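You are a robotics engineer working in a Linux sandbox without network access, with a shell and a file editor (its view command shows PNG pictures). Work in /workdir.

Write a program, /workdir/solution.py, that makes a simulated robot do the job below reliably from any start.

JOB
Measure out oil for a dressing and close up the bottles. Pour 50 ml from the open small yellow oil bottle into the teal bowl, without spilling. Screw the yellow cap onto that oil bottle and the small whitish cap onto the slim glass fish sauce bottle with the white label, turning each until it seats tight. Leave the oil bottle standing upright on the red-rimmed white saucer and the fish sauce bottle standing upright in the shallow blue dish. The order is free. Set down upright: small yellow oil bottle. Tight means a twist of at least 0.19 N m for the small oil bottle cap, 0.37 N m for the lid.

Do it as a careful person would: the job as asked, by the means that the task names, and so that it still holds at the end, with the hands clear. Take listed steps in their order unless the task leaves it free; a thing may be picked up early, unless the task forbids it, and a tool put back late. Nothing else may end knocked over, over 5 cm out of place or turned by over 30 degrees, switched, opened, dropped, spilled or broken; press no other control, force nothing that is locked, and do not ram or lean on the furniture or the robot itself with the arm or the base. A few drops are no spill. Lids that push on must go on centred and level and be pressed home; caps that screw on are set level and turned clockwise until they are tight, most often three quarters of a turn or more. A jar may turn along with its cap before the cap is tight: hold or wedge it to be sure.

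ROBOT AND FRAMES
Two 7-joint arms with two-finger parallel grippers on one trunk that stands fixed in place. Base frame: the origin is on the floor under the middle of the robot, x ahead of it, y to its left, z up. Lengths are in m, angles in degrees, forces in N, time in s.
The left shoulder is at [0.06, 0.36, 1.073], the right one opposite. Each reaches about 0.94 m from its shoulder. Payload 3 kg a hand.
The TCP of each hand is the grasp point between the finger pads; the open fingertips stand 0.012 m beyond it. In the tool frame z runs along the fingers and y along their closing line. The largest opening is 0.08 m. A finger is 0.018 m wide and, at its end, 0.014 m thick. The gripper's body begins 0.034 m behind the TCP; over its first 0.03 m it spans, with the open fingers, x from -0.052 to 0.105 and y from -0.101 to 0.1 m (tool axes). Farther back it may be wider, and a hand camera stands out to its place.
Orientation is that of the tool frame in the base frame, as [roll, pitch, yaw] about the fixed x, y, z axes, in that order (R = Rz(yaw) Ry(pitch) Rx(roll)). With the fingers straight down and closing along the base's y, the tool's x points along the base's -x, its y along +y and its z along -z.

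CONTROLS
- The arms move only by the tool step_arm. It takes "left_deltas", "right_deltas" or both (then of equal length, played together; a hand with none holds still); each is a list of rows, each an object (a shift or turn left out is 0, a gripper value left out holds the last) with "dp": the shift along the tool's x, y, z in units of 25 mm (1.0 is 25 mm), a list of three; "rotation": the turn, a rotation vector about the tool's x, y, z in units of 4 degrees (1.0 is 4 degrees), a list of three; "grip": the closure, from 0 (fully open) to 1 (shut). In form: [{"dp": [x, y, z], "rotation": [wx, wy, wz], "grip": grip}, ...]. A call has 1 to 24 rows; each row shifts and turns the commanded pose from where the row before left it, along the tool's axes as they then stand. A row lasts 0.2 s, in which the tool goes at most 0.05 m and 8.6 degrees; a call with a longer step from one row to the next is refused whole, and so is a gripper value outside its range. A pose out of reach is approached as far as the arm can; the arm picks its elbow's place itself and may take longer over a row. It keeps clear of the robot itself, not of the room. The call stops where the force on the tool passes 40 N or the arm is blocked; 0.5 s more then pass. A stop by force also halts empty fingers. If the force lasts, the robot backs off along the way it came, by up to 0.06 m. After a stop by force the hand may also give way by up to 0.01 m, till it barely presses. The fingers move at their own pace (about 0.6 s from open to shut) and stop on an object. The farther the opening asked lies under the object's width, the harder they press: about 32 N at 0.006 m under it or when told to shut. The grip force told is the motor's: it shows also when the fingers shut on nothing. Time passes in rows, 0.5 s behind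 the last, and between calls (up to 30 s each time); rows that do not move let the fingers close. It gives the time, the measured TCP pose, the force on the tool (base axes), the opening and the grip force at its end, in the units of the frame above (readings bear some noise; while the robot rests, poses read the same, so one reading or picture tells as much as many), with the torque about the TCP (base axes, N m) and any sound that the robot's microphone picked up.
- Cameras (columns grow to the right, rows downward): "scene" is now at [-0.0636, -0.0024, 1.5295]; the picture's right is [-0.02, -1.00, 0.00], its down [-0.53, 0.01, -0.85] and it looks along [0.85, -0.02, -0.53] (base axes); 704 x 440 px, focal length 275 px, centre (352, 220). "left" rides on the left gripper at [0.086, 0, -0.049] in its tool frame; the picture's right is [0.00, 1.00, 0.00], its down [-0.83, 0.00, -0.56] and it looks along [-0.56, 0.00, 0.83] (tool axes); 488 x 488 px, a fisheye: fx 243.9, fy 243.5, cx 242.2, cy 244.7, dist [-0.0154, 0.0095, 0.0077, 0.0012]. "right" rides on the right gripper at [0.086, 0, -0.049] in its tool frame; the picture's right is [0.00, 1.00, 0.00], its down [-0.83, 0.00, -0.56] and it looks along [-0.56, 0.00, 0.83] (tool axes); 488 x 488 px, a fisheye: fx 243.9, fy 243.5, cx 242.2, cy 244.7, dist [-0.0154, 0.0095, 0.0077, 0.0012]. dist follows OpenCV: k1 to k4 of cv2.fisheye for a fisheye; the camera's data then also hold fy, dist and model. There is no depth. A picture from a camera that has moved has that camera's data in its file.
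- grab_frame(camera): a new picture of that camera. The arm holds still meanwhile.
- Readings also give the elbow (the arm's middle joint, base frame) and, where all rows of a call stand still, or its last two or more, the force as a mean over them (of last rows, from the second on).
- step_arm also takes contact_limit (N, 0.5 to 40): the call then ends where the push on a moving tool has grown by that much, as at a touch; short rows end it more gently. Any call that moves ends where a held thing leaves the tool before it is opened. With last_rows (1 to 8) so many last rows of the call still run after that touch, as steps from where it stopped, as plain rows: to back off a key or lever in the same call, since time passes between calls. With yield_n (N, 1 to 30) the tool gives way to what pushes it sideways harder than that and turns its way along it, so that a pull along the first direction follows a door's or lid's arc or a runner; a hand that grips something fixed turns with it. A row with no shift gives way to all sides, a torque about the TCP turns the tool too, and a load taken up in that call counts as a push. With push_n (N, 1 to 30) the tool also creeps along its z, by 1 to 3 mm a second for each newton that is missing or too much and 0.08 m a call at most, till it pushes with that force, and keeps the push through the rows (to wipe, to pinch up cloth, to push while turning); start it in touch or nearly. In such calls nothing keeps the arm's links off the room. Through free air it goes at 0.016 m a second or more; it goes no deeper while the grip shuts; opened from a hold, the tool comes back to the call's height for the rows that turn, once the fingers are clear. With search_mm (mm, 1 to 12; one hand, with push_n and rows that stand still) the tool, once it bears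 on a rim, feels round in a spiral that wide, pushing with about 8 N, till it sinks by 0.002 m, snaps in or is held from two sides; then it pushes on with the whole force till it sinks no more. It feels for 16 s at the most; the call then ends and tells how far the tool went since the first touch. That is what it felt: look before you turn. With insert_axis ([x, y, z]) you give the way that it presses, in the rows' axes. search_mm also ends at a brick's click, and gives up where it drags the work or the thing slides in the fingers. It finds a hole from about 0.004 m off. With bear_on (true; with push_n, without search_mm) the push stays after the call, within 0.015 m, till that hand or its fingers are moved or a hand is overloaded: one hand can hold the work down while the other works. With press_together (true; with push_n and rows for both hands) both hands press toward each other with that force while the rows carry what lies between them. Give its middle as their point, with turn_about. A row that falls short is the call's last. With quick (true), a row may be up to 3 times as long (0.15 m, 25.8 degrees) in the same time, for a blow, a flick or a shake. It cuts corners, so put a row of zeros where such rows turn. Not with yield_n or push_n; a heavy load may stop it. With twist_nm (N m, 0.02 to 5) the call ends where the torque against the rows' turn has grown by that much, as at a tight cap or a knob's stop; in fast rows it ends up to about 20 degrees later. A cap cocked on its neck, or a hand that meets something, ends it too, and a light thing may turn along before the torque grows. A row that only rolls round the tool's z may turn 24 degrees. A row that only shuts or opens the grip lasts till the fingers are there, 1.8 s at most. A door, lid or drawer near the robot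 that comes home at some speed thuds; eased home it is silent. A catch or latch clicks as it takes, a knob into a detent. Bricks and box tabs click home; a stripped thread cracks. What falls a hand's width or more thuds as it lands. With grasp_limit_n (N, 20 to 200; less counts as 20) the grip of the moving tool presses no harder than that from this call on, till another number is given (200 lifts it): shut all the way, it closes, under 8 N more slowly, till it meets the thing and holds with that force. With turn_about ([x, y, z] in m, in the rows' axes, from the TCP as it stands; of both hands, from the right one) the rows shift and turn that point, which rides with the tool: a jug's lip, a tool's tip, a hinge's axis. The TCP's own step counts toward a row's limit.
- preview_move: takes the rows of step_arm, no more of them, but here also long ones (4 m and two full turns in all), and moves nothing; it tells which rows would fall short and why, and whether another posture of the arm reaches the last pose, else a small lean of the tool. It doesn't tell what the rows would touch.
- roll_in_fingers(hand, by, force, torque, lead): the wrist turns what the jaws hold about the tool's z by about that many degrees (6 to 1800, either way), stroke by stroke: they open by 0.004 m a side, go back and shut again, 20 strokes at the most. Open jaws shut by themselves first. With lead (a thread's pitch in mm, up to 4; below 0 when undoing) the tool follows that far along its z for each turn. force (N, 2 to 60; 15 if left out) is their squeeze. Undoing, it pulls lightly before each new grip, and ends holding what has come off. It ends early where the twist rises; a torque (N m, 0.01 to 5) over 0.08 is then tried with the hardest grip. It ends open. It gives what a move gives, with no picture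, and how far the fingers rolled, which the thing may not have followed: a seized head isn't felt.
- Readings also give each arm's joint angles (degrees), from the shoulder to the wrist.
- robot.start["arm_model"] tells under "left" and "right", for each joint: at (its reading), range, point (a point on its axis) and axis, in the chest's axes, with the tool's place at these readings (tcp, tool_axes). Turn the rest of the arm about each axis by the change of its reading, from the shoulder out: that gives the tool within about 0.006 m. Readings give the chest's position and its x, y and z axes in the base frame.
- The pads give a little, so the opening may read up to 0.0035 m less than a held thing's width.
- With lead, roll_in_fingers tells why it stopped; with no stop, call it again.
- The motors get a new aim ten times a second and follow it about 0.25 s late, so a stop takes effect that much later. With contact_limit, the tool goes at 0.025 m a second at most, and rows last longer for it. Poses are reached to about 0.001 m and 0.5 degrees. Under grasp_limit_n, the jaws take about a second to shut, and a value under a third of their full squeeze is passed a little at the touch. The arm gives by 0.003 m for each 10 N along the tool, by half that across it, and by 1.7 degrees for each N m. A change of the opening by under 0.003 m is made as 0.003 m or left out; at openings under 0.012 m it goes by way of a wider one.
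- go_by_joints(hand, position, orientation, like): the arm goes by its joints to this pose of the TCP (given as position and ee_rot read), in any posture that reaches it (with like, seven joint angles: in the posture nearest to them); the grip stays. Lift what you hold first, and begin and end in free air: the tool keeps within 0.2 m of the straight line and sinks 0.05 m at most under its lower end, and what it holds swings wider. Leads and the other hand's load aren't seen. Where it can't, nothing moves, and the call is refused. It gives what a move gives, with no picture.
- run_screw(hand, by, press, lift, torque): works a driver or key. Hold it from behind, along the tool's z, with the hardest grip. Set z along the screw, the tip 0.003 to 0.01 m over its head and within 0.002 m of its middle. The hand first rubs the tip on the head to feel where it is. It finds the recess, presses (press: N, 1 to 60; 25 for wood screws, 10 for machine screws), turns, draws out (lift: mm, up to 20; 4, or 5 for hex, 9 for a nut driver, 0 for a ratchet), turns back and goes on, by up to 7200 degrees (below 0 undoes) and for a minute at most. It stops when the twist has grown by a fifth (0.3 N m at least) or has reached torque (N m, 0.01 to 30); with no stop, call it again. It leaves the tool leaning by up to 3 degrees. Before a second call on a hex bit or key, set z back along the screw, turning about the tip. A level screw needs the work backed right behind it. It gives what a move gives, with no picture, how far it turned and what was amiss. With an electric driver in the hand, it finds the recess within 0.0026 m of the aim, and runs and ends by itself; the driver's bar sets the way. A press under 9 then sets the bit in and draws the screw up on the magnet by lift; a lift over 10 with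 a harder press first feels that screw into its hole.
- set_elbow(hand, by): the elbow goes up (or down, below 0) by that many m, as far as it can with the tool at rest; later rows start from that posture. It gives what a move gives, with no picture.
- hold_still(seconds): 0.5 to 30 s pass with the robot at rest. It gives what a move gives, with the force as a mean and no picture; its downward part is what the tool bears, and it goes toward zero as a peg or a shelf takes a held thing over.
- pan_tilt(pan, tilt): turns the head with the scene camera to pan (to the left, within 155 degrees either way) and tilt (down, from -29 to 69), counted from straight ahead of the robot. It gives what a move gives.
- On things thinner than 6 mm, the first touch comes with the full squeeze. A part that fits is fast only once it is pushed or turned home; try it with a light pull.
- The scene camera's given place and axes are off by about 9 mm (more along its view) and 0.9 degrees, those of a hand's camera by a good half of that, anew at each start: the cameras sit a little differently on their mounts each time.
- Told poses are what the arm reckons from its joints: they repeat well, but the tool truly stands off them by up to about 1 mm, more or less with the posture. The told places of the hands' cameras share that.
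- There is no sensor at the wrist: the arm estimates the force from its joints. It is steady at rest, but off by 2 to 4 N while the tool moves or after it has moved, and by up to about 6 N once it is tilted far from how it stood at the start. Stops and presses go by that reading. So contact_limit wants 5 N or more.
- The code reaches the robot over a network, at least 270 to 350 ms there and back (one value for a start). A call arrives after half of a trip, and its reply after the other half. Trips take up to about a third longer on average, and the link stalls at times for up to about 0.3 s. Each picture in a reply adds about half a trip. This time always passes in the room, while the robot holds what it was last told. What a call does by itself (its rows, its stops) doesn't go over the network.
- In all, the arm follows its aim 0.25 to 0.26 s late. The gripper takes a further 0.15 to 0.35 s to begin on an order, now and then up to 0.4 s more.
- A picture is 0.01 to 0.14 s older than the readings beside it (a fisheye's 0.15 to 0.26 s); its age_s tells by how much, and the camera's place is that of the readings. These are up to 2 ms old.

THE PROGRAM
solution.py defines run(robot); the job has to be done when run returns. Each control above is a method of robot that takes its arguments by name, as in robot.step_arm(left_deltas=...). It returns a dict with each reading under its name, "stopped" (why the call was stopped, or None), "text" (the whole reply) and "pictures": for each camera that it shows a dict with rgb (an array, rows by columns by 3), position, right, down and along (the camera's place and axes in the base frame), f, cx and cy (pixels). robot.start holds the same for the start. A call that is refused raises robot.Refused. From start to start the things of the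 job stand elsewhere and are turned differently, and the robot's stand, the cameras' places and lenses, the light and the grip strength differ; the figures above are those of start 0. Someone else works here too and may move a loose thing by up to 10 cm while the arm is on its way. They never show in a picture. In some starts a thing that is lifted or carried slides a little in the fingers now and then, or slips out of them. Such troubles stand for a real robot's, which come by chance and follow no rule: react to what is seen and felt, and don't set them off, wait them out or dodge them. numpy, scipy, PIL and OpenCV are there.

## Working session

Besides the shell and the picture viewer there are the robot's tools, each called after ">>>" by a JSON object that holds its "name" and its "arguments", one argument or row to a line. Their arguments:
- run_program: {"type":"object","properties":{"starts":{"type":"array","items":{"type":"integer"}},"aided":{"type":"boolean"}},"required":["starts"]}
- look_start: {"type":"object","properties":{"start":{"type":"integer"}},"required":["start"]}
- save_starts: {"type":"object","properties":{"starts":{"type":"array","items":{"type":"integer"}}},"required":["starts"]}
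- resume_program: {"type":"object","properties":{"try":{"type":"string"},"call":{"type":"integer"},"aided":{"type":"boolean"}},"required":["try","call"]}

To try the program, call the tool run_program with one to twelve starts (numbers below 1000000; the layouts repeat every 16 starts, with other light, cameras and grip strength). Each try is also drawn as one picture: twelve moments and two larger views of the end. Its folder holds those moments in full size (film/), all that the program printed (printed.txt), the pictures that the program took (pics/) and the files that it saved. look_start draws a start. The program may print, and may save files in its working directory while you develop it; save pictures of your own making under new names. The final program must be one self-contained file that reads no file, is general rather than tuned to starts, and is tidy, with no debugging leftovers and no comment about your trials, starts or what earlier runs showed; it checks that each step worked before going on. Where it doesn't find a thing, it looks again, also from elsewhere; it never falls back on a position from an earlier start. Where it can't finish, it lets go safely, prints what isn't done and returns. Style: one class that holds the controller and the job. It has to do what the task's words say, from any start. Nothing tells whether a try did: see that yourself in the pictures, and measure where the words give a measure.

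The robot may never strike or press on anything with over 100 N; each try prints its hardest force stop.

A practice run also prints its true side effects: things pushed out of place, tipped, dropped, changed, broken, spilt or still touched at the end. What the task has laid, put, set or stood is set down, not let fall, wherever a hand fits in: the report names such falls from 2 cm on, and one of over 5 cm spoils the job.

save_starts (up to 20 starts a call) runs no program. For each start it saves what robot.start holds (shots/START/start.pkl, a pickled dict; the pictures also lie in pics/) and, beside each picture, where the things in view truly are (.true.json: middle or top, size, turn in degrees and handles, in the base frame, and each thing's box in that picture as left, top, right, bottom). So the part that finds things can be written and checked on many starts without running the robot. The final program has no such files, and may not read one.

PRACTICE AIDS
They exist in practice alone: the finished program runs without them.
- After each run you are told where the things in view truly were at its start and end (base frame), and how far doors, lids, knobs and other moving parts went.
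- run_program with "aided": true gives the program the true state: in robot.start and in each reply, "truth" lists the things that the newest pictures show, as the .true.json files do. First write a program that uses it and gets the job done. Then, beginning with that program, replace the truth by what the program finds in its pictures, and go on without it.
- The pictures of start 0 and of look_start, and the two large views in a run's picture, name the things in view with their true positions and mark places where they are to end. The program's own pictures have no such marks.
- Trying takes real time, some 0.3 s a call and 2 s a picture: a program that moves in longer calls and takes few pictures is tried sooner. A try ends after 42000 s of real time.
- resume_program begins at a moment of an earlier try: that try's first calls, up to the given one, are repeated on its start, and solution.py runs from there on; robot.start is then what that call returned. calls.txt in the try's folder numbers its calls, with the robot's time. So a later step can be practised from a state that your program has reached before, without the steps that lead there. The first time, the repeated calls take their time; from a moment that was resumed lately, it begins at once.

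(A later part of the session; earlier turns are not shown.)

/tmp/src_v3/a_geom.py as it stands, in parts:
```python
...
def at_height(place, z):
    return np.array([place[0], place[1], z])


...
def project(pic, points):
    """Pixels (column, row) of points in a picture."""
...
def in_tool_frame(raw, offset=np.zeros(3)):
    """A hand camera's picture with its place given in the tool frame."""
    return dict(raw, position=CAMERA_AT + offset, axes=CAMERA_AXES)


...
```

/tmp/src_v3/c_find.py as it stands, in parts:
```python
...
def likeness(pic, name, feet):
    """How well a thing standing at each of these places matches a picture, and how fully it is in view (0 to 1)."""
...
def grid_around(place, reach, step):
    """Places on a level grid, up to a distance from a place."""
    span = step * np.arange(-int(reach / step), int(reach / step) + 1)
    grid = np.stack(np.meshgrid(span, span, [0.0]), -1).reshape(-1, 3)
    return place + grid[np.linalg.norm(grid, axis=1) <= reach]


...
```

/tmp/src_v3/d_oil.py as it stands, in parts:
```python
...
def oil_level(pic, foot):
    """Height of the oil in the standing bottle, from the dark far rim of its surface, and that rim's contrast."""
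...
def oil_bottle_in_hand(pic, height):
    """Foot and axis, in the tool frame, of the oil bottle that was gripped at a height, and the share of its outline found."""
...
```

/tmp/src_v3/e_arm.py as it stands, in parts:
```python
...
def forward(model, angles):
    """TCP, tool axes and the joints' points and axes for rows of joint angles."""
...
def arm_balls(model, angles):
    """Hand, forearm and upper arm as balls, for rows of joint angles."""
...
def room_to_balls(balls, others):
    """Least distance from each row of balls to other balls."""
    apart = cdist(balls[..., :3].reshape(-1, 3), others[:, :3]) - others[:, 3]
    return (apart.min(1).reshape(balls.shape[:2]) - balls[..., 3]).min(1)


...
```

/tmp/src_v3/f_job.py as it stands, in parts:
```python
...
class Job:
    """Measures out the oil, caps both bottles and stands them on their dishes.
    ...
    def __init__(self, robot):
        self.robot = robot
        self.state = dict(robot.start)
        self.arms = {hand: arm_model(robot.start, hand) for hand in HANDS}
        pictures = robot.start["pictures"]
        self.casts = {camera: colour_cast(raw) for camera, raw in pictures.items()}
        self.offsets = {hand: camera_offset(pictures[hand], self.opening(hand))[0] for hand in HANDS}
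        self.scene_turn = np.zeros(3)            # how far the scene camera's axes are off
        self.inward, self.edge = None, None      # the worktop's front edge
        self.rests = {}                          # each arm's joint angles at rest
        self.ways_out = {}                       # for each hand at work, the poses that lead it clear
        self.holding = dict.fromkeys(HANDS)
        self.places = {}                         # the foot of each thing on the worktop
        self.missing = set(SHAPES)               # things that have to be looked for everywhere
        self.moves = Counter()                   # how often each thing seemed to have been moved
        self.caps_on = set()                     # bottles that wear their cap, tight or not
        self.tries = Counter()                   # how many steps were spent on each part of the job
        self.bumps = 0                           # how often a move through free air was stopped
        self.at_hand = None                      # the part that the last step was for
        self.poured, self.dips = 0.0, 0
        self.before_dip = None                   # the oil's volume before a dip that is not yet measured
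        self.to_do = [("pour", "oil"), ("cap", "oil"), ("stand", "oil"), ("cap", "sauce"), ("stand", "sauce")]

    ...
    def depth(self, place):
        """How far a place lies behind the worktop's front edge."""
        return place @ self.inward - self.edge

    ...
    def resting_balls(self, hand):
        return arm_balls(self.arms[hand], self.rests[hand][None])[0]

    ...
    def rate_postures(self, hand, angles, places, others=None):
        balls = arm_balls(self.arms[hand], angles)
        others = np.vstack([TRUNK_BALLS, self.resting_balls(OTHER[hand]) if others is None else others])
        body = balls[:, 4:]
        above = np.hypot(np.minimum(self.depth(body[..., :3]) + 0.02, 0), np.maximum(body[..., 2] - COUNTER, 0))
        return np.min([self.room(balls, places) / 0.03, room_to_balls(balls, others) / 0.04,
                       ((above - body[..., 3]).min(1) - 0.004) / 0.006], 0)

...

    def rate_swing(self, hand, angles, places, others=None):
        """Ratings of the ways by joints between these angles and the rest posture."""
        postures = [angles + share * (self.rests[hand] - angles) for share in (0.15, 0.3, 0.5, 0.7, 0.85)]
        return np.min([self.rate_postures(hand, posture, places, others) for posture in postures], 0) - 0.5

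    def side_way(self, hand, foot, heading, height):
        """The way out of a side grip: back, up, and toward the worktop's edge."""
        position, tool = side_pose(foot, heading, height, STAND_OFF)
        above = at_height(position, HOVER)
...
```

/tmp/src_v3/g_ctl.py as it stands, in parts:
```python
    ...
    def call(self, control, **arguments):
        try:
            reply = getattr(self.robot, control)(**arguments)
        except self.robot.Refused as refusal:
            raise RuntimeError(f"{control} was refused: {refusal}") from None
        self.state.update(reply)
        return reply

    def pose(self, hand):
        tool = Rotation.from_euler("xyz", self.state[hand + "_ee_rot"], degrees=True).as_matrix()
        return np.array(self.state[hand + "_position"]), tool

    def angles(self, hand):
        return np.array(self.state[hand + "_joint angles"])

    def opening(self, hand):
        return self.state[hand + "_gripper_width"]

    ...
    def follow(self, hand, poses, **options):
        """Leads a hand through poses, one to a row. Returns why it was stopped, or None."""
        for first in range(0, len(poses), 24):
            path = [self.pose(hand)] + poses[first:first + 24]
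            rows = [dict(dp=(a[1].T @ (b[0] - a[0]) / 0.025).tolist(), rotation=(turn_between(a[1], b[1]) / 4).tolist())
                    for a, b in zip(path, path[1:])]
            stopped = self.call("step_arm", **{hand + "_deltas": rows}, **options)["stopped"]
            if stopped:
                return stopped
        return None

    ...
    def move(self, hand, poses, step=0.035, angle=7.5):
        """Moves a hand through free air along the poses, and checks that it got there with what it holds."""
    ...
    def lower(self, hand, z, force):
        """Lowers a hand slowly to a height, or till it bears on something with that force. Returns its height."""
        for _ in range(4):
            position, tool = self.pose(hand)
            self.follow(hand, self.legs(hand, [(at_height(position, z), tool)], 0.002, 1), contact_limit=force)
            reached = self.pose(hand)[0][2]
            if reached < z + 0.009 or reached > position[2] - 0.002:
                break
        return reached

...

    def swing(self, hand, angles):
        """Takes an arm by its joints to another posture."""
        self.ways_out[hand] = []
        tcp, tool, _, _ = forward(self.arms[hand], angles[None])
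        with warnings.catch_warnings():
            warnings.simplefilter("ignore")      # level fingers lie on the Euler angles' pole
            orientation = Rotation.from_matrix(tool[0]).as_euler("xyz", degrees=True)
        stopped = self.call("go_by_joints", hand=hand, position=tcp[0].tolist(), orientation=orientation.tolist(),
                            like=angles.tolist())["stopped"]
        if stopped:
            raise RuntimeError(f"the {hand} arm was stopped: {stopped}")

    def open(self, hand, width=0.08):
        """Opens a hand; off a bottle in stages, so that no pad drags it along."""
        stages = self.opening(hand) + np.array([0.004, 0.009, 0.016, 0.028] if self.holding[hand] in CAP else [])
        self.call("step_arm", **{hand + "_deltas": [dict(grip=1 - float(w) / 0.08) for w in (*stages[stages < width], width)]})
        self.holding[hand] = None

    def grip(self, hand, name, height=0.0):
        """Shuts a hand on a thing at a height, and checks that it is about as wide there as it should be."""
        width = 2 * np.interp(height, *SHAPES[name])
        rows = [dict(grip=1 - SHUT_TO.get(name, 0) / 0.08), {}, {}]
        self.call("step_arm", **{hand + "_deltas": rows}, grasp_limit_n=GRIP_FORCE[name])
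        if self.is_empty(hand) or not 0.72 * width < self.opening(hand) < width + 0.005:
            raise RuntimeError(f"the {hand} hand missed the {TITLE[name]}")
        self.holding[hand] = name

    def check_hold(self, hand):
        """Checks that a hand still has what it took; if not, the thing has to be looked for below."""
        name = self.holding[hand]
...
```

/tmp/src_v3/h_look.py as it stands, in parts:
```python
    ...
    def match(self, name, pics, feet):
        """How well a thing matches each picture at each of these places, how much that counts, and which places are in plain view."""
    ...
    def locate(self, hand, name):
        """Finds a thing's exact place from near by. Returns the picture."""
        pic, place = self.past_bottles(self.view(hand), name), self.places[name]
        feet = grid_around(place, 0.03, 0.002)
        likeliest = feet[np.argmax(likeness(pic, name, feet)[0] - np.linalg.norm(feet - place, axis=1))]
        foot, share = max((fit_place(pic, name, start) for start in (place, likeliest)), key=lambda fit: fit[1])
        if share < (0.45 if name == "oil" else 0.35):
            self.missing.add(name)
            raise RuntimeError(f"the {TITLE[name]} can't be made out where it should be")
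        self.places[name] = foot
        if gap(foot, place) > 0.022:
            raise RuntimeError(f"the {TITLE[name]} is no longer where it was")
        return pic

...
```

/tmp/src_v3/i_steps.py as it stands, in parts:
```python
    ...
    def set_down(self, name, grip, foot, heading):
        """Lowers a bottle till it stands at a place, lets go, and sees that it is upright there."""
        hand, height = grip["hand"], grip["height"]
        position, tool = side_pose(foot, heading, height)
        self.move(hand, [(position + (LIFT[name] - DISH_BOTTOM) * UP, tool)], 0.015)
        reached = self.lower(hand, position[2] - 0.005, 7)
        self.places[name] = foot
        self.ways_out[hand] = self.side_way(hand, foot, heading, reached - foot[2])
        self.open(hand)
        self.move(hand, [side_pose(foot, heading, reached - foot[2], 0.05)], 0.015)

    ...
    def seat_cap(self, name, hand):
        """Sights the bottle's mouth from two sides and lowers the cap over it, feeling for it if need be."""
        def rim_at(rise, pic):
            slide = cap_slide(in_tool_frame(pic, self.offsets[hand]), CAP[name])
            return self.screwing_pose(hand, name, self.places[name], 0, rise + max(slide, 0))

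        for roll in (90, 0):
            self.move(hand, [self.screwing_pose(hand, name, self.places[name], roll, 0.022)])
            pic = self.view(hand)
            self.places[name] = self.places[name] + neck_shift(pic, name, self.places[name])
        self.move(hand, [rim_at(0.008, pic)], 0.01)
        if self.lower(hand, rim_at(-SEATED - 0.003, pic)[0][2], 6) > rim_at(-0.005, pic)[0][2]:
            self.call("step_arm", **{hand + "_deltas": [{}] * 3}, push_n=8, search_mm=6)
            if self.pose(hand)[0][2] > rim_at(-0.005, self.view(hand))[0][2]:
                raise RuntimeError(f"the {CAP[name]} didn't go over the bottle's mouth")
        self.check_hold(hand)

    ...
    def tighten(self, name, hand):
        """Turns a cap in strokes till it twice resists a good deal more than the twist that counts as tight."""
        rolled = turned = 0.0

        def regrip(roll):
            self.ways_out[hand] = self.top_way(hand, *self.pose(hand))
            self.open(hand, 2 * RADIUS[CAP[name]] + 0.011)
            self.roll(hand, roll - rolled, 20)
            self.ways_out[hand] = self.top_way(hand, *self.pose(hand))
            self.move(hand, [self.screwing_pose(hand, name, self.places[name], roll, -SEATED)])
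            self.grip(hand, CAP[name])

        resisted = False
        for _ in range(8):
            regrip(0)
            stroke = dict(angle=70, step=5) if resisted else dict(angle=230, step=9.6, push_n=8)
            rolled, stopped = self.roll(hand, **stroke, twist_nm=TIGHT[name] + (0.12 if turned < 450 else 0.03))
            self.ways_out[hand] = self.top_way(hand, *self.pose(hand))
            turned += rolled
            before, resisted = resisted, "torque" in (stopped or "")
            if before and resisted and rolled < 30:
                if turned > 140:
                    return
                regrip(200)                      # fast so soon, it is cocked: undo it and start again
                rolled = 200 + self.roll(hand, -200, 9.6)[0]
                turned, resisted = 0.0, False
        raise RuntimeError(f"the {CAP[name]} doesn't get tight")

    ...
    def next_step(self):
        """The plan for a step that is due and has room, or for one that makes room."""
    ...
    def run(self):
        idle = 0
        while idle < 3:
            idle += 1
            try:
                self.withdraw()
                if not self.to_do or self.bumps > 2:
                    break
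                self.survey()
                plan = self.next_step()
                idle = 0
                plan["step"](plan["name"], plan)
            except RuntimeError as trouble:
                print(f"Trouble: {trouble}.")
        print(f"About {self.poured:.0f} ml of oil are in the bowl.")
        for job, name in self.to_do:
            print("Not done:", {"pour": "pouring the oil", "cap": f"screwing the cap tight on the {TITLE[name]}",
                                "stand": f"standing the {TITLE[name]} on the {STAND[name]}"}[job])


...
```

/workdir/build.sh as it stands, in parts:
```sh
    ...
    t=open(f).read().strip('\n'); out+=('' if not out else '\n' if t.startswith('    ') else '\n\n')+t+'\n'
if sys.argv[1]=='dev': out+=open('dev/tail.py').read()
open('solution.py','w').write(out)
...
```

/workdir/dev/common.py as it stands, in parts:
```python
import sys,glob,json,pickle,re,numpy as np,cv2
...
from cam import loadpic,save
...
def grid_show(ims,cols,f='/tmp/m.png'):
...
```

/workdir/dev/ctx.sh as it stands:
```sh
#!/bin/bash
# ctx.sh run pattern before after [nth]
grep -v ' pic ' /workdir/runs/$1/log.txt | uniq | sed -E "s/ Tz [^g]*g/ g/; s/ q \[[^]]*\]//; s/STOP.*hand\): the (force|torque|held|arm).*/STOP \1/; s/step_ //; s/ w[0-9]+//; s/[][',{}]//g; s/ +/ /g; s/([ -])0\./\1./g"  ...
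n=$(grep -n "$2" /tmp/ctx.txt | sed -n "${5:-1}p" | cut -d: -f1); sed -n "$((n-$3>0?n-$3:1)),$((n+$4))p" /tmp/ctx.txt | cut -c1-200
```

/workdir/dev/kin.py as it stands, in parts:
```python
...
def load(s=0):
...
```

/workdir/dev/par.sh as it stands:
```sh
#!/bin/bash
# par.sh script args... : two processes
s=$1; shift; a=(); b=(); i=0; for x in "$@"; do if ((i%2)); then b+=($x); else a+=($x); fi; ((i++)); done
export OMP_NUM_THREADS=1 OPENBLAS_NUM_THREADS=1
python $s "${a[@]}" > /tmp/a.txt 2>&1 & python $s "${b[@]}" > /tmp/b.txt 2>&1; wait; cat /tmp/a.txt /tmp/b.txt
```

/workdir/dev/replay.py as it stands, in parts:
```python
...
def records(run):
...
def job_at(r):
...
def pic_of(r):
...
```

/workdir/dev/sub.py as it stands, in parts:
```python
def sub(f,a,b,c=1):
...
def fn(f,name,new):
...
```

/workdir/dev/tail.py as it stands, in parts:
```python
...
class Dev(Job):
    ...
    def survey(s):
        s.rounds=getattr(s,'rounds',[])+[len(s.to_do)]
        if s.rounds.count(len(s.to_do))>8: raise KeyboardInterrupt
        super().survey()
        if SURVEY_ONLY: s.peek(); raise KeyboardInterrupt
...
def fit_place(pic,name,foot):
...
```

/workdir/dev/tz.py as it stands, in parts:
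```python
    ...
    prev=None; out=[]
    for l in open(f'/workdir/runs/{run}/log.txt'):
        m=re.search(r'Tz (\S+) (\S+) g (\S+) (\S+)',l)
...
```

```bash
cd /workdir/dev && for v in 88/3/21 100/7/21 100/0/21 100/3/21 100/3/28; do echo -n "$v: "; grep -h "^EXP $v" ../runs/020_*/log.txt | awk '{printf "%s %s %s | ",$3,$4,$7}'; echo; done; ./ctx.sh 021_start218 "sauce bottle cant" 14 1; ./ctx.sh 021_start218 "REFUSED" 4 1; grep -B3 -m1 REFUSED ../runs/021_start218/log.txt | grep -o "q \[.*\]"; cat ../src/e_arm.py | head -75
```

```text
88/3/21: r10 63.7 L-0,0 | r10 63.4 L-0,0 | r10 63.7 L1,0 | r3 62.7 L5,5 | r10 63.7 L-0,1 | r9 63.7 L0,0 | r10 63.8 L0,0 | r10 64.9 L0,0 | 
100/7/21: r10 64.3 L0,1 | r10 63.7 L0,1 | r10 64.0 L20,23 | r10 63.7 L1,1 | r10 64.4 L-0,1 | r10 63.7 L1,2 | r9 64.2 L19,22 | r10 65.1 L18,21 | 
100/0/21: r10 64.1 L2,2 | r10 64.0 L0,0 | r10 64.0 L4,4 | r10 63.7 L1,8 | r10 63.9 L0,1 | r10 63.7 L0,1 | r9 64.2 L1,1 | r10 65.1 L2,3 | 
100/3/21: r10 64.3 L3,3 | r10 63.7 L0,3 | r10 64.0 L2,3 | r10 63.7 L6,7 | r10 63.9 L1,1 | r10 63.7 L7,8 | r10 64.2 L3,3 | r10 65.1 L8,9 | 
100/3/28: r10 63.2 L-0,0 | r10 63.4 L-0,0 | r9 62.7 L0,0 | r10 63.0 L0,0 | r10 62.4 L-0,0 | r10 61.6 L-0,0 | r10 62.7 L9,10 | r9 62.4 L1,0 | r3 61.9 L10,2 | r10 63.4 L1,1 | r10 63.4 L-0,0 | r10 63.8 L-0,0 | r10 63.5 L-0,0 | r9 64.5 L0,0 | r10 64.5 L0,0 | 
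 LEVEL .1642 .19
GAUGE 577.6 poured 51.0 4.887025746358108
106 l t161.9 .5229 .5846 1.31 F .4 .7 -2.7 g .078 .1 
107 go_by l t166.2 .3304 .6549 1.3399 F .1 -.2 -3.8 g .078 .0 
STEP carry sauce l t166 plan 14s rating: .83 hand: left heading: 109.61 height: .13 end: 129.61 cost: .05 name: sauce bowl-4.5 -7.5 oil0.1 .7 dish 2.3 -6.4 saucer-6.2 -7.5 sauce4.2 . oil cap-6.8 -7. s
111 go_by l t185.2 .6027 .2668 1.3103 F -2.5 2.0 -2.6 g .078 .0 
115 l t188.6 .6019 .2674 1.2402 F -3.4 -.1 -2.5 g .078 .0 
119 l t191.9 .6025 .2672 1.1493 F -3.4 .1 -.8 g .078 .1 
123 l t195.2 .6024 .2673 1.0607 F -3.0 -.9 -.3 g .078 .2 
 FIT sauce -3.2 .8 .50
 FIT sauce -4.6 4. .38
128 l t199.1 .5816 .3053 1.0595 F -1.7 -.4 -2.5 g .078 .1 
 FIT sauce -.4 -1.6 .23
 FIT sauce .2 -1.8 .21
Trouble: the fish sauce bottle cant be made out where it should be.
130 l t202.9 .5949 .2679 1.3099 F -2.2 2.4 -4.8 g .078 .0 
 FIT sauce -4. 1.4 .68
604 l t958.9 .599 .3267 1.3105 F -4.0 -.4 -3.4 g .0794 .1 
605 go_by l t962.3 .3297 .6553 1.3402 F .8 -.4 -2.6 g .0794 .0 
STEP cap sauce l t962 plan 1s rating: .72 hand: left heading: -39.61 height: .07 cost: .0 name: sauce bowl-4.4 -8.4 oil0.5 1.3 dish 2.3 -6.4 saucer .3 -.4 sauce-4. 1.6 sauce cap 1.1 -.4
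REFUSED go_by_joints was refused: it found no way there; nothing moved
Trouble: go_by_joints was refused: it found no way there; nothing moved.
# ---------------------------------------------------------------- the arms

# The hand as balls in the tool frame (x, y, z, radius): fingers, body, camera, wrist.
HAND_BALLS = np.array(
    [[0, y, z, 0.011] for y in (-0.048, 0.048) for z in (-0.004, -0.024)]
    + [[0, y, z, 0.03] for y in (-0.074, -0.037, 0, 0.037, 0.074) for z in (-0.062, -0.085)]
    + [[-0.025, 0, -0.061, 0.027], [0.09, 0, -0.064, 0.024], [0.055, 0, -0.085, 0.02]]
    + [[0, 0, z, 0.048] for z in (-0.125, -0.165, -0.207, -0.25)])
WRIST_BALLS = len(HAND_BALLS) - 4
TRUNK_BALLS = np.array([[0, 0, z, 0.16] for z in (0.9, 1.05, 1.2, 1.35, 1.5)])
WOUND_BACK = {"left": 80, "right": 170}          # heading, from the arm's own, that leaves 250 degrees clockwise
NO_PLAN = dict(rating=-1.0, cost=9.0)
DOWN_POSTURE = np.array([0, 20, 0, 90, 0, 70, -45], float)
SIDE_POSTURES = np.array([[0, 30, 0, 100, 115, 60, 35], [0, 30, 0, 100, -115, 60, -35]], float)


def arm_model(start, hand):
    """An arm's joints and tool in the base frame, at the joint angles given with them."""
    model = {key: np.array(value, float) for key, value in start["arm_model"][hand].items()
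             if key in ("at", "range", "point", "axis", "tcp", "tool_axes")}
    chest, axes = np.array(start["chest position"]), np.array(start["chest axes"])
    tool = Rotation.from_matrix((model["tool_axes"] @ axes).T).as_matrix()
    return dict(model, point=chest + model["point"] @ axes, axis=unit(model["axis"] @ axes),
                tcp=chest + model["tcp"] @ axes, tool_axes=tool)


def forward(model, angles):
    """TCP, tool axes and the joints' points and axes for rows of joint angles."""
    lean, shift = np.tile(np.eye(3), (len(angles), 1, 1)), np.zeros((len(angles), 3))
    points, axes = [], []
    for point, axis, change in zip(model["point"], model["axis"], (angles - model["at"]).T):
        points.append(lean @ point + shift)
        axes.append(lean @ axis)
        lean = lean @ turn(change[:, None] * axis)
        shift = points[-1] - lean @ point
    return lean @ model["tcp"] + shift, lean @ model["tool_axes"], np.stack(points, 1), np.stack(axes, 1)


def inverse(model, angles, positions, tools, steps, swivel=1.0):
    """Joint angles near the given ones for tool poses, and the degrees left to the joints' limits (-1: not reached)."""
    low, high = model["range"].T
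    low = np.maximum(low, [-999, -999, -999, 28, -999, -10, -999])       # no straight elbow, no folded wrist
    freedom = np.array([1, 1, swivel, 1, 1, 1, 1])
    for step in range(steps + 1):
        tcp, tool, points, axes = forward(model, angles)
        twist = Rotation.from_matrix(tools @ tool.transpose(0, 2, 1)).as_rotvec()
        error = np.hstack([positions - tcp, 0.3 * twist])
        reached = np.linalg.norm(error, axis=1) < 0.001
        if step == steps or reached.all():
            break
        slopes = np.concatenate([np.cross(axes, tcp[:, None] - points), 0.3 * axes], 2) * freedom[:, None]
        change = (slopes @ np.linalg.solve(slopes.transpose(0, 2, 1) @ slopes + 2e-4 * np.eye(6), error[..., None]))[..., 0]
        change *= 0.4 / np.maximum(abs(change).max(1, keepdims=True), 0.4)
        angles = np.clip(angles + np.degrees(change) * freedom, low, high)
    return angles, np.where(reached, np.minimum(angles - low, high - angles).min(1), -1.0)


def carried(balls, tcp, tool):
    """Balls of the tool frame in the base frame, for rows of tool poses."""
    centres = tcp[:, None] + balls[:, :3] @ tool.transpose(0, 2, 1)
    return np.concatenate([centres, np.broadcast_to(balls[:, 3:], centres.shape[:2] + (1,))], 2)


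def arm_balls(model, angles):
    """Hand, forearm and upper arm as balls, for rows of joint angles."""
    tcp, tool, points, _ = forward(model, angles)
    shoulder, elbow, wrist = points[:, 1:2], points[:, 3:4], points[:, 4:5]
    centres = np.concatenate([wrist + np.linspace(0, 1, 6)[:, None] * (elbow - wrist), (shoulder + elbow) / 2], 1)
    radii = np.broadcast_to(np.array([0.075, 0.085, 0.08, 0.08, 0.09, 0.09, 0.09])[:, None], centres.shape[:2] + (1,))
    return np.concatenate([carried(HAND_BALLS, tcp, tool), np.concatenate([centres, radii], 2)], 1)


def standing_balls(name, foot):
    """A standing bottle as balls."""
    heights = np.linspace(0.65 * RADIUS[name], HEIGHT[name] - 0.01, 10)
```

```bash
cd /workdir/dev && cat > x.py <<'E'
from replay import *
ims=[]
for r in records('021_start218'):
    if r['n'] in (127,129):
        pic=pic_of(r); true=np.array(r['T']['sauce']['centre'])-.084*UP; c=project(pic,true+.07*UP).astype(int); sl=np.s_[max(c[1]-190,0):c[1]+90,c[0]-110:c[0]+110]
        ims.append(np.hstack([pic['rgb'][sl],np.dstack([(pic['body'][sl]*255).astype(np.uint8)]*3)])); print(likeness(pic,'sauce',grid_around(true,.016,.002))[0].max())
grid_show(ims,2)
j=job_at(dict(pickle.load(open('/workdir/runs/021_start218/plan608.pkl','rb')))); p=j.next_step(); print(p['grip'],j.rests['right'],j.arms['right']['range'].T); print(forward(j.arms['right'],np.array([p['grip']['high'],j.rests['right']]))[0])
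A=np.linspace(j.rests['right'],p['grip']['high'],7); print(forward(j.arms['right'],A)[0])
E
python x.py; grep -c REFUSED ../runs/0[12]*/log.txt | grep -v ':0'
```

```text
0.7735802
0.7235826
{'rating': np.float64(0.7240555852930828), 'hand': 'right', 'heading': np.float64(99.60522682495383), 'height': 0.066, 'angles': array([ 50.3255,  69.6822,   0.    ,  43.5849, 108.7648,  53.1835,  60.4349]), 'high': array([46.9015, 37.5898, -3.1855, 57.7462, 95.5777, 55.5814, 83.584 ])} [ 26.154  -33.6513   0.     115.8447  11.1938  83.6935 -38.5048] [[-164.  -99. -164.    6. -164.  -33. -209.]
 [ 164.   99.  164.  174.  164.  179.  119.]]
[[ 0.5691  0.3179  1.31  ]
 [ 0.4008 -0.1504  1.34  ]]
[[ 0.4008 -0.1504  1.34  ]
 [ 0.4371 -0.0601  1.3614]
 [ 0.4712  0.0272  1.3769]
 [ 0.503   0.1097  1.3824]
 [ 0.5311  0.1864  1.3746]
 [ 0.5539  0.2561  1.3509]
 [ 0.5691  0.3179  1.31  ]]
../runs/019_start23/log.txt:1
../runs/021_start218/log.txt:6
```

View /tmp/m.png

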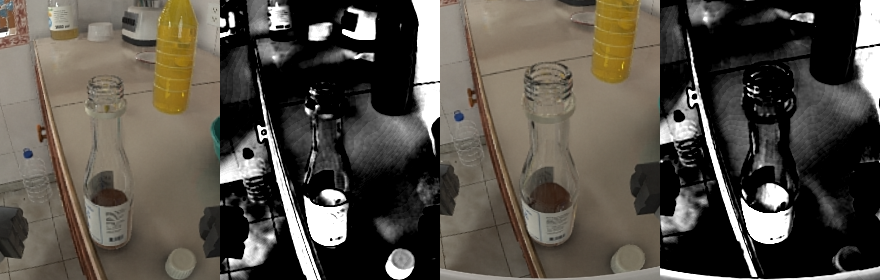

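```bash
cd /workdir/dev && grep -v ' pic \|TRACK' ../runs/019_start23/log.txt | grep -B3 -A4 -m1 REFUSED | sed -E 's/ F \[[^]]*\] Tz [^g]*//' | cut -c1-170; cat > x.py <<'E'
from replay import *
j=job_at(dict(pickle.load(open('/workdir/runs/021_start218/plan608.pkl','rb'))))
q=np.array([46.9015, 37.5898, -3.1855, 57.7462, 95.5777, 55.5814, 83.584 ]); A=np.linspace(j.rests['right'],q,7); B=arm_balls(j.arms['right'],A)
print(room_to_balls(B,TRUNK_BALLS),room_to_balls(B,j.resting_balls('left')))
# all successful swings: largest joint changes
out=[]
for f in glob.glob('/workdir/runs/0[12]*/log.txt'):
    last={}
    for l in open(f):
        m=re.match(r'(\d+) (\S+) ([lr]) t([\d.]+) .* q (\[[^]]*\])',l)
        if not m: continue
        q=np.array(eval(m[5]))
        if m[2]=='go_by' and m[3] in last: out.append((m[3],last[m[3]],q))
        last[m[3]]=q
print(len(out))
for h,a,b in sorted([o for o in out if o[0]=='r'],key=lambda o:abs(o[2]-A[-1]).sum())[:5]: print(h,a,b)
print(sorted(abs(b-a)[6] for h,a,b in out)[-12:])
E
python x.py | sed 's/np.int64//g'
```

```text
186 step_ l t243.4 w13 [0.5716, 0.1128, 1.3102]g 0.0774 0.0 q [8, -18, 4, 128, 104, 59, 67]   
187 go_by l t247.8 w22 [0.4538, 0.4295, 1.339]g 0.0774 0.0 q [-19, -28, 0, 109, 18, 94, -76]   
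STEP cap oil  l t248 w3000 plan 0s {'rating': 1.05, 'hand': 'left', 'heading': 66.26, 'height': 0.11, 'cost': 0.0, 'name': 'oil'} bowl[-1.1 -1.9] oil[0.9 0.7] dish[ 0.1 -
REFUSED go_by_joints was refused: it found no way there; nothing moved
Trouble: go_by_joints was refused: it found no way there; nothing moved.
191 go_by r t251.1 w5 [0.4573, -0.4023, 1.3397]g 0.08 0.1 q [-14, -29, 0, 110, 17, 93, -70]   
STEP cap oil  l t251 w3020 plan 0s {'rating': 1.05, 'hand': 'left', 'heading': 66.26, 'height': 0.11, 'cost': 0.0, 'name': 'oil'} bowl[-1.4 -2.2] oil[0.9 0.7] dish[ 0.1 -
195 go_by r t257.2 w24 [0.5167, 0.0108, 1.3098]g 0.08 0.1 q [41, -18, 2, 126, -117, 36, -57]   
[0.1118 0.1097 0.0973 0.0839 0.0691 0.0579 0.0555] [0.4144 0.3828 0.3865 0.3606 0.3521 0.3515 0.3337]
1983
r [ 26 -34   0 116  11  84 -39] [45 32  1 66 98 44 79]
r [ 26 -33   0 116  12  84 -41] [37 36 -2 60 92 84 84]
r [ 27 -34   0 116  11  84 -39] [34 25 -4 77 98 62 77]
r [ 27 -33   0 116  11  84 -39] [31 25 -2 77 97 61 77]
r [ 27 -33   0 116  11  84 -39] [34 24 -4 78 98 62 76]
[(156), (158), (159), (160), (164), (165), (166), (180), (180), (180), (180), (180)]
```

```bash
cd /workdir/dev && cat > x.py <<'E'
import glob,re
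for f in sorted(glob.glob('/workdir/runs/0[12]*/log.txt')):
    L=[l for l in open(f) if ' pic ' not in l]
    for i,l in enumerate(L):
        if 'cap slipped' in l:
            k=max(j for j in range(i) if 'grasp_limit' in L[j]); o=[]
            for x in L[k:i]:
                m=re.match(r'(\d+) \S+ ([lr]) t([\d.]+) (?:w\d+ )?\[([^]]*)\].* g ([\d.]+) ([\d.]+) ',x)
                if m: o.append('t%s [%s] g%s %s'%(m[3],' '.join('%.3f'%v for v in eval(m[4])),m[5],' '.join(re.findall(r'row \d+|thud',x))))
            nm='oil cap' if 'oil cap' in l else 'sauce cap'
            t=next((x for x in L[i:] if 'MOVED '+nm in x),'')
            print(f.split('/')[3],nm,' | '.join(o[:2]+[re.sub(r'\[.*\]','',z) for z in o[2:]]),'->',t.split('] ',1)[-1].strip())
E
python x.py; grep -h -m1 -o "STOP.*held.*" ../runs/021_start211/log.txt
```

```text
013_start4 oil cap t610.6 [0.664 0.229 0.934] g0.0343  | t612.4 [0.664 0.229 1.067] g0.0 row 5 row 5 | t614.0  g0.0797  -> [0.665, 0.238, 0.927] 0
019_start13 oil cap t277.5 [0.716 0.209 0.934] g0.0348  | t281.7 [0.694 0.164 1.230] g0.0 row 17 thud row 17 | t283.3  g0.0798  -> [0.7, 0.174, 0.927] 0
019_start13 oil cap t375.8 [0.698 0.173 0.934] g0.0348  | t377.6 [0.700 0.173 1.025] g0.0 row 4 row 4 | t379.2  g0.0798  -> [0.693, 0.178, 0.927] 0
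021_start203 oil cap t398.9 [0.385 0.565 0.934] g0.0346  | t403.4 [0.523 0.410 1.231] g0.0 row 19 thud row 19 | t405.0  g0.08  -> [0.466, 0.425, 0.927] 0
021_start211 oil cap t219.2 [0.713 0.242 0.934] g0.0347  | t222.8 [0.707 0.209 1.230] g0.0 row 15 thud row 15 | t224.5  g0.08 thud thud -> 
021_start211 sauce cap t292.1 [0.705 -0.091 0.935] g0.0269  | t293.8 [0.704 -0.090 1.037] g0.0 row 4 row 4 | t295.6  g0.08  -> [0.69, -0.253, 0.929] 0
021_start219 oil cap t525.4 [0.386 0.564 0.935] g0.0344  | t529.2 [0.471 0.469 1.231] g0.0 row 15 thud row 15 | t530.9  g0.0796  -> [0.443, 0.501, 0.927] 0
STOP stopped in row 15 (left hand): the held thing left the tool; the commanded pose is now the measured one EXTRA ['heard: thud', 'stopped in row 15 (left hand): the held thing left the tool; the commanded pose is now the measured one']
```

```bash
cd /workdir/dev && cat > t43.py <<'E'
from replay import *
for run in sys.argv[1:]:
    o=''; n0=-9; L=open(f'/workdir/runs/{run}/log.txt').read().split('\n')
    grips=[int(l.split()[0]) for l in L if 'grasp_limit' in l]
    for r in records(run):
        if 'lie' in r['stack']:
            j=job_at(r); h=r['camera']; p,M=j.pose(h); pic=pic_of(r); first=r['n']-1 in grips; T=r['T']['oil']
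            if M[2,0]<.99: continue
            H=CARRY_AT['oil'] if run>'021' else .1
            lv,c=oil_level(pic,p-H*UP+.003*M[:,2]); sh=oil_bottle_in_hand(in_tool_frame(pic,j.offsets[h]),H)[2]
            if first: l0=lv; o+=' | s%.0f L%.0f c%.0f:'%(sh*100,lv*1000,c*100)
            else:
                sl=(M.T@(T['centre']-p))[0]-(.123-H)
                o+=' %.0f'%((lv-l0)*1000)+('(c%.0f)'%(c*100) if c<.06 else '')+('[%.0f,%d]'%(sl*1000,T['tilt']) if abs(sl)>.004 or T['tilt']>2 else '')
    print(run[9:],'z%.0f'%(j.offsets['left'][2]*1000),o.replace('-0 ','0 '),flush=True)
E
./par.sh t43.py $(ls ../runs | grep ^021)
```

```text
10 z15  | s0 L156 c5: | s0 L153 c55: | s0 L149 c54:
205 z-2  | s93 L137 c20: 0 0 | s95 L125 c4: 0(c5) 0(c2) | s89 L124 c3: -1(c3) -0(c3) -0(c2) | s92 L86 c-0: 76(c2) 74(c1) 32(c1)
211 z1  | s94 L155 c35: 0 0 | s92 L143 c19: 1 0 | s92 L142 c13: 0 0 1
215 z-8  | s78 L125 c6: 0 0 | s81 L116 c6: 0 0 | s84 L112 c6: 0 0 | s91 L112 c5: 0(c3) 1 0(c5)
217 z8  | s60 L137 c1: 1[-33,0] | s58 L115 c0: 5(c1) 26(c0) | s60 L163 c69: 0 -1 | s53 L157 c69: 0 0 | s65 L157 c67: 0 0 0 | s60 L155 c52: 1 0 -1
219 z1  | s96 L130 c30: 0 -1 | s92 L124 c18: 0 1(c5) | s98 L119 c11: 53[-86,0] | s98 L119 c21: 0 5(c-0)[-12,0] | s96 L119 c19: -1 0(c6) | s96 L118 c15: 0 0 -11[-11,1] | s92 L118 c13: 1 0 1 | s93 L117 c8: 0 0 0 | s93 L118 c10: 0 -9(c2)[-10,0] | s96 L118 c11: -0(c6) 0 -1
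203 z-6  | s85 L170 c2: 2(c3) -0[-8,0] | s85 L151 c1: 23[-48,0] | s88 L151 c2: -59(c-0) 22[-5,1] | s85 L165 c16: 0 0 | s92 L163 c14: -1 0 0
208 z0  | s75 L168 c62: 0 0 | s82 L156 c51: 0 -1 | s80 L155 c47: 0 0 0 | s77 L155 c13: 0 0 -0
214 z2  | s93 L156 c58: 0 -0
216 z-2  | s92 L89 c0: 27(c0) 65(c1) | s91 L167 c34: 0 0 | s94 L163 c38: 0 0 | s76 L162 c14: 0 0 0 | s80 L162 c19: 0 0 0
218 z-0  | s96 L145 c0: -4(c1) 3(c0) | s96 L157 c5: 6 7(c4) | s96 L165 c45: 1 1 | s95 L165 c62: 0 0 0 | s94 L164 c27: 0 0 -5[-5,1]
5 z-2  | s90 L142 c12: 0 0 | s91 L133 c8: 1 0 | s88 L130 c5: 0 -1 | s87 L129 c2: 0(c2) 32(c1) 0(c3) | s69 L158 c0: 3(c0) -29 -30
```

```bash
cd /workdir/dev && cat > x.py <<'E'
from replay import *
C=[];FZ=[]
for f in sorted(glob.glob('/workdir/runs/02[1]*/log.txt')+glob.glob('/workdir/runs/019*/log.txt')):
    run=f.split('/')[3]; j=job_at(records(run)[8])
    for l in open(f):
        m=re.match(r'(\d+) \S+ ([lr]) t([\d.]+) .* F (\[[^]]*\]).* g ([\d.]+) ([\d.]+) q (\[[^]]*\])',l)
        if not m: continue
        q=np.array(eval(m[7]),float); h={'l':'left','r':'right'}[m[2]]
        if abs(q[4])>60 and float(m[5])>.077 and float(m[6])<1: FZ.append(eval(m[4])[2])
        if 'grasp_limit' in l and float(m[5])>.055 and run>'021':
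            b=arm_balls(j.arms[h],q[None])[0,4:]; a=np.hypot(np.minimum(j.depth(b[:,:3])+.02,0),np.maximum(b[:,2]-COUNTER,0))-b[:,3]; C.append(a.min())
print(np.sort(C)[:10],np.sort(FZ)[-12:],len(FZ))
E
python x.py; sed -n 76,115p ../src/e_arm.py
```

```text
[0.0325 0.0329 0.033  0.0332 0.0334 0.0336 0.0336 0.034  0.0341 0.0343] [5.4 5.4 5.5 5.5 5.6 5.6 5.6 5.9 5.9 6.3 6.3 6.4] 2025
    return np.column_stack([foot + heights[:, None] * UP, np.interp(heights, *SHAPES[name])])


def bottle_balls(name):
    """A carried bottle as balls in the tool frame."""
    return standing_balls(name, -CARRY_AT[name] * UP)[:, [2, 1, 0, 3]]


def room_to_things(balls, places):
    """Least distance from each row of balls to things that stand at these places."""
    room = np.ones(len(balls))
    for name, foot in places.items():
        beside = np.linalg.norm(balls[..., :2] - foot[:2], axis=-1)
        for top, radius in zip(*SHAPES[name]):
            apart = np.hypot(np.maximum(beside - radius, 0), np.maximum(balls[..., 2] - foot[2] - top, 0))
            room = np.minimum(room, (apart - balls[..., 3]).min(1))
    return room


def room_to_balls(balls, others):
    """Least distance from each row of balls to other balls."""
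    apart = cdist(balls[..., :3].reshape(-1, 3), others[:, :3]) - others[:, 3]
    return (apart.min(1).reshape(balls.shape[:2]) - balls[..., 3]).min(1)


def worth(plan):
    """A plan's rating, less what speaks against it; the first bit of room counts most."""
    return 2 * np.sqrt(plan["rating"]) - plan["cost"] if plan["rating"] > 0 else -9.0


def best_of(plans):
    return max(plans, key=worth, default=NO_PLAN)


def rated(plans, *ratings):
    """The plans with their ratings lowered to the least of further ones."""
    return [dict(plan, rating=min(plan["rating"], *more)) for plan, *more in zip(plans, *ratings)]
```

```bash
cd /workdir/dev && cat > x.py <<'E'
from sub import *
fn('g_ctl.py','swing','''
    def swing(self, hand, angles):
        """Takes an arm by its joints to another posture or, if that is refused, by leading its hand the same way."""
        self.ways_out[hand], self.entry = [], (hand, angles)
        tcps, tools, _, _ = forward(self.arms[hand], np.linspace(self.angles(hand), angles, 13)[1:])
        with warnings.catch_warnings():
            warnings.simplefilter("ignore")      # level fingers lie on the Euler angles' pole
            orientation = Rotation.from_matrix(tools[-1]).as_euler("xyz", degrees=True)
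        try:
            stopped = self.call("go_by_joints", hand=hand, position=tcps[-1].tolist(), orientation=orientation.tolist(),
                                like=angles.tolist())["stopped"]
        except RuntimeError:
            self.move(hand, list(zip(tcps, tools)))
            return
        if stopped:
            raise RuntimeError(f"the {hand} arm was stopped: {stopped}")
''')
fn('g_ctl.py','open','''
    def open(self, hand, width=0.08):
        """Opens a hand; off the light glass bottle in stages, so that no pad drags it along."""
        name, self.holding[hand] = self.holding[hand], None
        stages = self.opening(hand) + np.array([0.004, 0.009, 0.016, 0.028] if name == "sauce" else [])
        self.step(hand, [dict(grip=1 - float(w) / 0.08) for w in (*stages[stages < width], width)])
        if name == "oil":
            self.ease_off(hand)

    def ease_off(self, hand):
        """Feels, by sinking a little, whether the soft oil bottle clings to the open fingers, and draws them slowly off it."""
        self.step(hand, [dict(dp=[-0.08, 0.0, 0.0])] * 4)
        for _ in range(40):
            if self.state[hand + "_force"][2] < 11:
                return
            self.step(hand, [dict(dp=[0.0, 0.0, -0.06])] + [{}] * 20)
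''')
sub('g_ctl.py','''    def pose(self, hand):''','''    def step(self, hand, rows, **options):
        """Plays rows on a hand. Returns why it was stopped, or None."""
        return self.call("step_arm", **{hand + "_deltas": rows}, **options)["stopped"]

    def pose(self, hand):''')
sub('g_ctl.py','''stopped = self.call("step_arm", **{hand + "_deltas": rows}, **options)["stopped"]''','stopped = self.step(hand, rows, **options)',0)
sub('g_ctl.py','''        rows = [dict(grip=1 - SHUT_TO.get(name, 0) / 0.08), {}, {}]
        self.call("step_arm", **{hand + "_deltas": rows}, grasp_limit_n=GRIP_FORCE[name])''','''        self.step(hand, [dict(grip=1 - SHUT_TO.get(name, 0) / 0.08), {}, {}], grasp_limit_n=GRIP_FORCE[name])''')
sub('i_steps.py','''self.call("step_arm", **{hand + "_deltas": [{}] * 3}, push_n=8''','self.step(hand, [{}] * 3, push_n=8')
sub('g_ctl.py','''        for _ in range(4):
            position, tool = self.pose(hand)''','''        for _ in range(8):
            position, tool = self.pose(hand)''')
sub('i_steps.py','''[(position + (LIFT[name] - DISH_BOTTOM) * UP, tool)], 0.015)''','''[(at_height(position, self.pose(hand)[0][2] - 0.004), tool)], 0.015)''')
sub('i_steps.py','''lets go, and sees that it is upright there."""''','''lets go and draws back."""''')
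sub('i_steps.py','''                print(f"Trouble: {trouble}.")
''','''                print(f"Trouble: {trouble}.")
                self.failed_entries += [self.entry] if self.entry else []
''')
sub('i_steps.py','''            idle += 1
''','''            idle, self.entry = idle + 1, None
''')
sub('f_job.py','''        self.bumps = 0 ''','''        self.entry = None                        # the hand and the posture of the last swing
        self.failed_entries = []                 # those after which a step met trouble
        self.bumps = 0 ''')
fn('f_job.py','rate_swing','''
    def rate_swing(self, hand, angles, places, others=None):
        """Ratings of the ways by joints between these angles and the rest posture; low where they have often led to trouble."""
        postures = [angles + share * (self.rests[hand] - angles) for share in (0.15, 0.3, 0.5, 0.7, 0.85)]
        failures = sum(abs(angles - posture).max(1) < 14 for arm, posture in self.failed_entries if arm == hand)
        ratings = np.min([self.rate_postures(hand, posture, places, others) for posture in postures], 0) - 0.5
        return np.minimum(ratings, 2.0 * 0.45 ** failures)
''')
sub('h_look.py','''        likeliest = feet[np.argmax(likeness(pic, name, feet)[0] - np.linalg.norm(feet - place, axis=1))]
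        foot, share = max((fit_place(pic, name, start) for start in (place, likeliest)), key=lambda fit: fit[1])
        if share < (0.45 if name == "oil" else 0.35):
''','''        scores = likeness(pic, name, feet)[0]
        likeliest = feet[np.argmax(scores - np.linalg.norm(feet - place, axis=1))]
        foot, share = max((fit_place(pic, name, start) for start in (place, likeliest)), key=lambda fit: fit[1])
        labelled = name == "sauce" and np.any(scores[np.linalg.norm(feet - foot, axis=1) < 0.01] > 0.45)
        if share < (0.45 if name == "oil" else 0.15 if labelled else 0.35):
''')
sub('dev/tail.py','len(s.to_do))>8','len(s.to_do))>13')
E
python x.py; cd ..; ./build.sh dev && cat >> solution.py <<'E'

def run(robot):
    j=Job.__new__(Job); j.robot=robot; j.state=dict(robot.start); j.holding={'left':None,'right':'oil'}
    j.ease_off('right'); print(j.state['t'],j.state['right_force'],j.opening('right'))
    j.step('right',[dict(dp=[0,0,-.6])]*3)
E
```

```text
1713 solution.py
```

>>> {"name": "resume_program", "arguments": {
  "try": "021_start203",
  "call": 344
}}

```text
start 203: the program ran to its end; ended at 584 s after 8 calls; force stops 0; side effects: small oil is still touched; picture: runs/038_start203/film.png
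truly, at the start (base frame, m): fish sauce bottle middle [0.509, 0.324, 1.004], turned -96.0 degrees; shallow dish middle [0.798, 0.268, 0.935], turned -128.0 degrees; small oil bottle middle [0.49, 0.625, 1.043], turned -9.0 degrees; cheese bowl middle [0.655, 0.391, 0.948], turned 121.0 degrees; saucer middle [0.49, 0.842, 0.927], turned -64.0 degrees
truly, at the end (base frame, m): fish sauce bottle middle [0.509, 0.324, 1.004], turned -96.0 degrees; shallow dish middle [0.798, 0.268, 0.935], turned -128.0 degrees; small oil bottle middle [0.673, 0.192, 1.043], turned -11.0 degrees; cheese bowl middle [0.655, 0.391, 0.948], turned 121.0 degrees; saucer middle [0.49, 0.842, 0.927], turned -64.0 degrees; small oil bottle cap middle [0.672, 0.191, 1.162], turned -178.0 degrees; lid middle [0.568, 0.286, 0.929], turned -50.0 degrees; back left burner knob middle [0.726, -0.094, 0.828], turned to 0.0 degrees (shut 0.0, open 180.0); storage box middle [0.898, 0.499, 1.025], turned -50.0 degrees; storage box lid middle [0.898, 0.499, 1.134], turned -50.0 degrees; tall tub lid middle [0.695, 0.708, 1.196], turned -50.0 degrees; front left burner knob middle [0.778, -0.156, 0.828], turned to 0.0 degrees (shut 0.0, open 180.0); annatto tub middle [0.837, 0.572, 1.163], turned -50.0 degrees; cast pot lid middle [1.103, 0.156, 1.045], turned 26.0 degrees; cast cooking pot middle [1.103, 0.156, 0.972], turned -48.0 degrees; annatto tub lid middle [0.837, 0.572, 1.191], turned -50.0 degrees
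truly, parts that move: igniter button slides from 0 (shut) to 4 (open) mm: -0 at the start, -0 to -0 on the way, -0 at the end; back left burner knob turns from 0 (shut) to 180 (open) degrees: 0 at the start, 0 to 0 on the way, 0 at the end; front left burner knob turns from 0 (shut) to 180 (open) degrees: 0 at the start, 0 to 0 on the way, 0 at the end
582.9 [2.1, 1.1, 10.7] 0.0799
```

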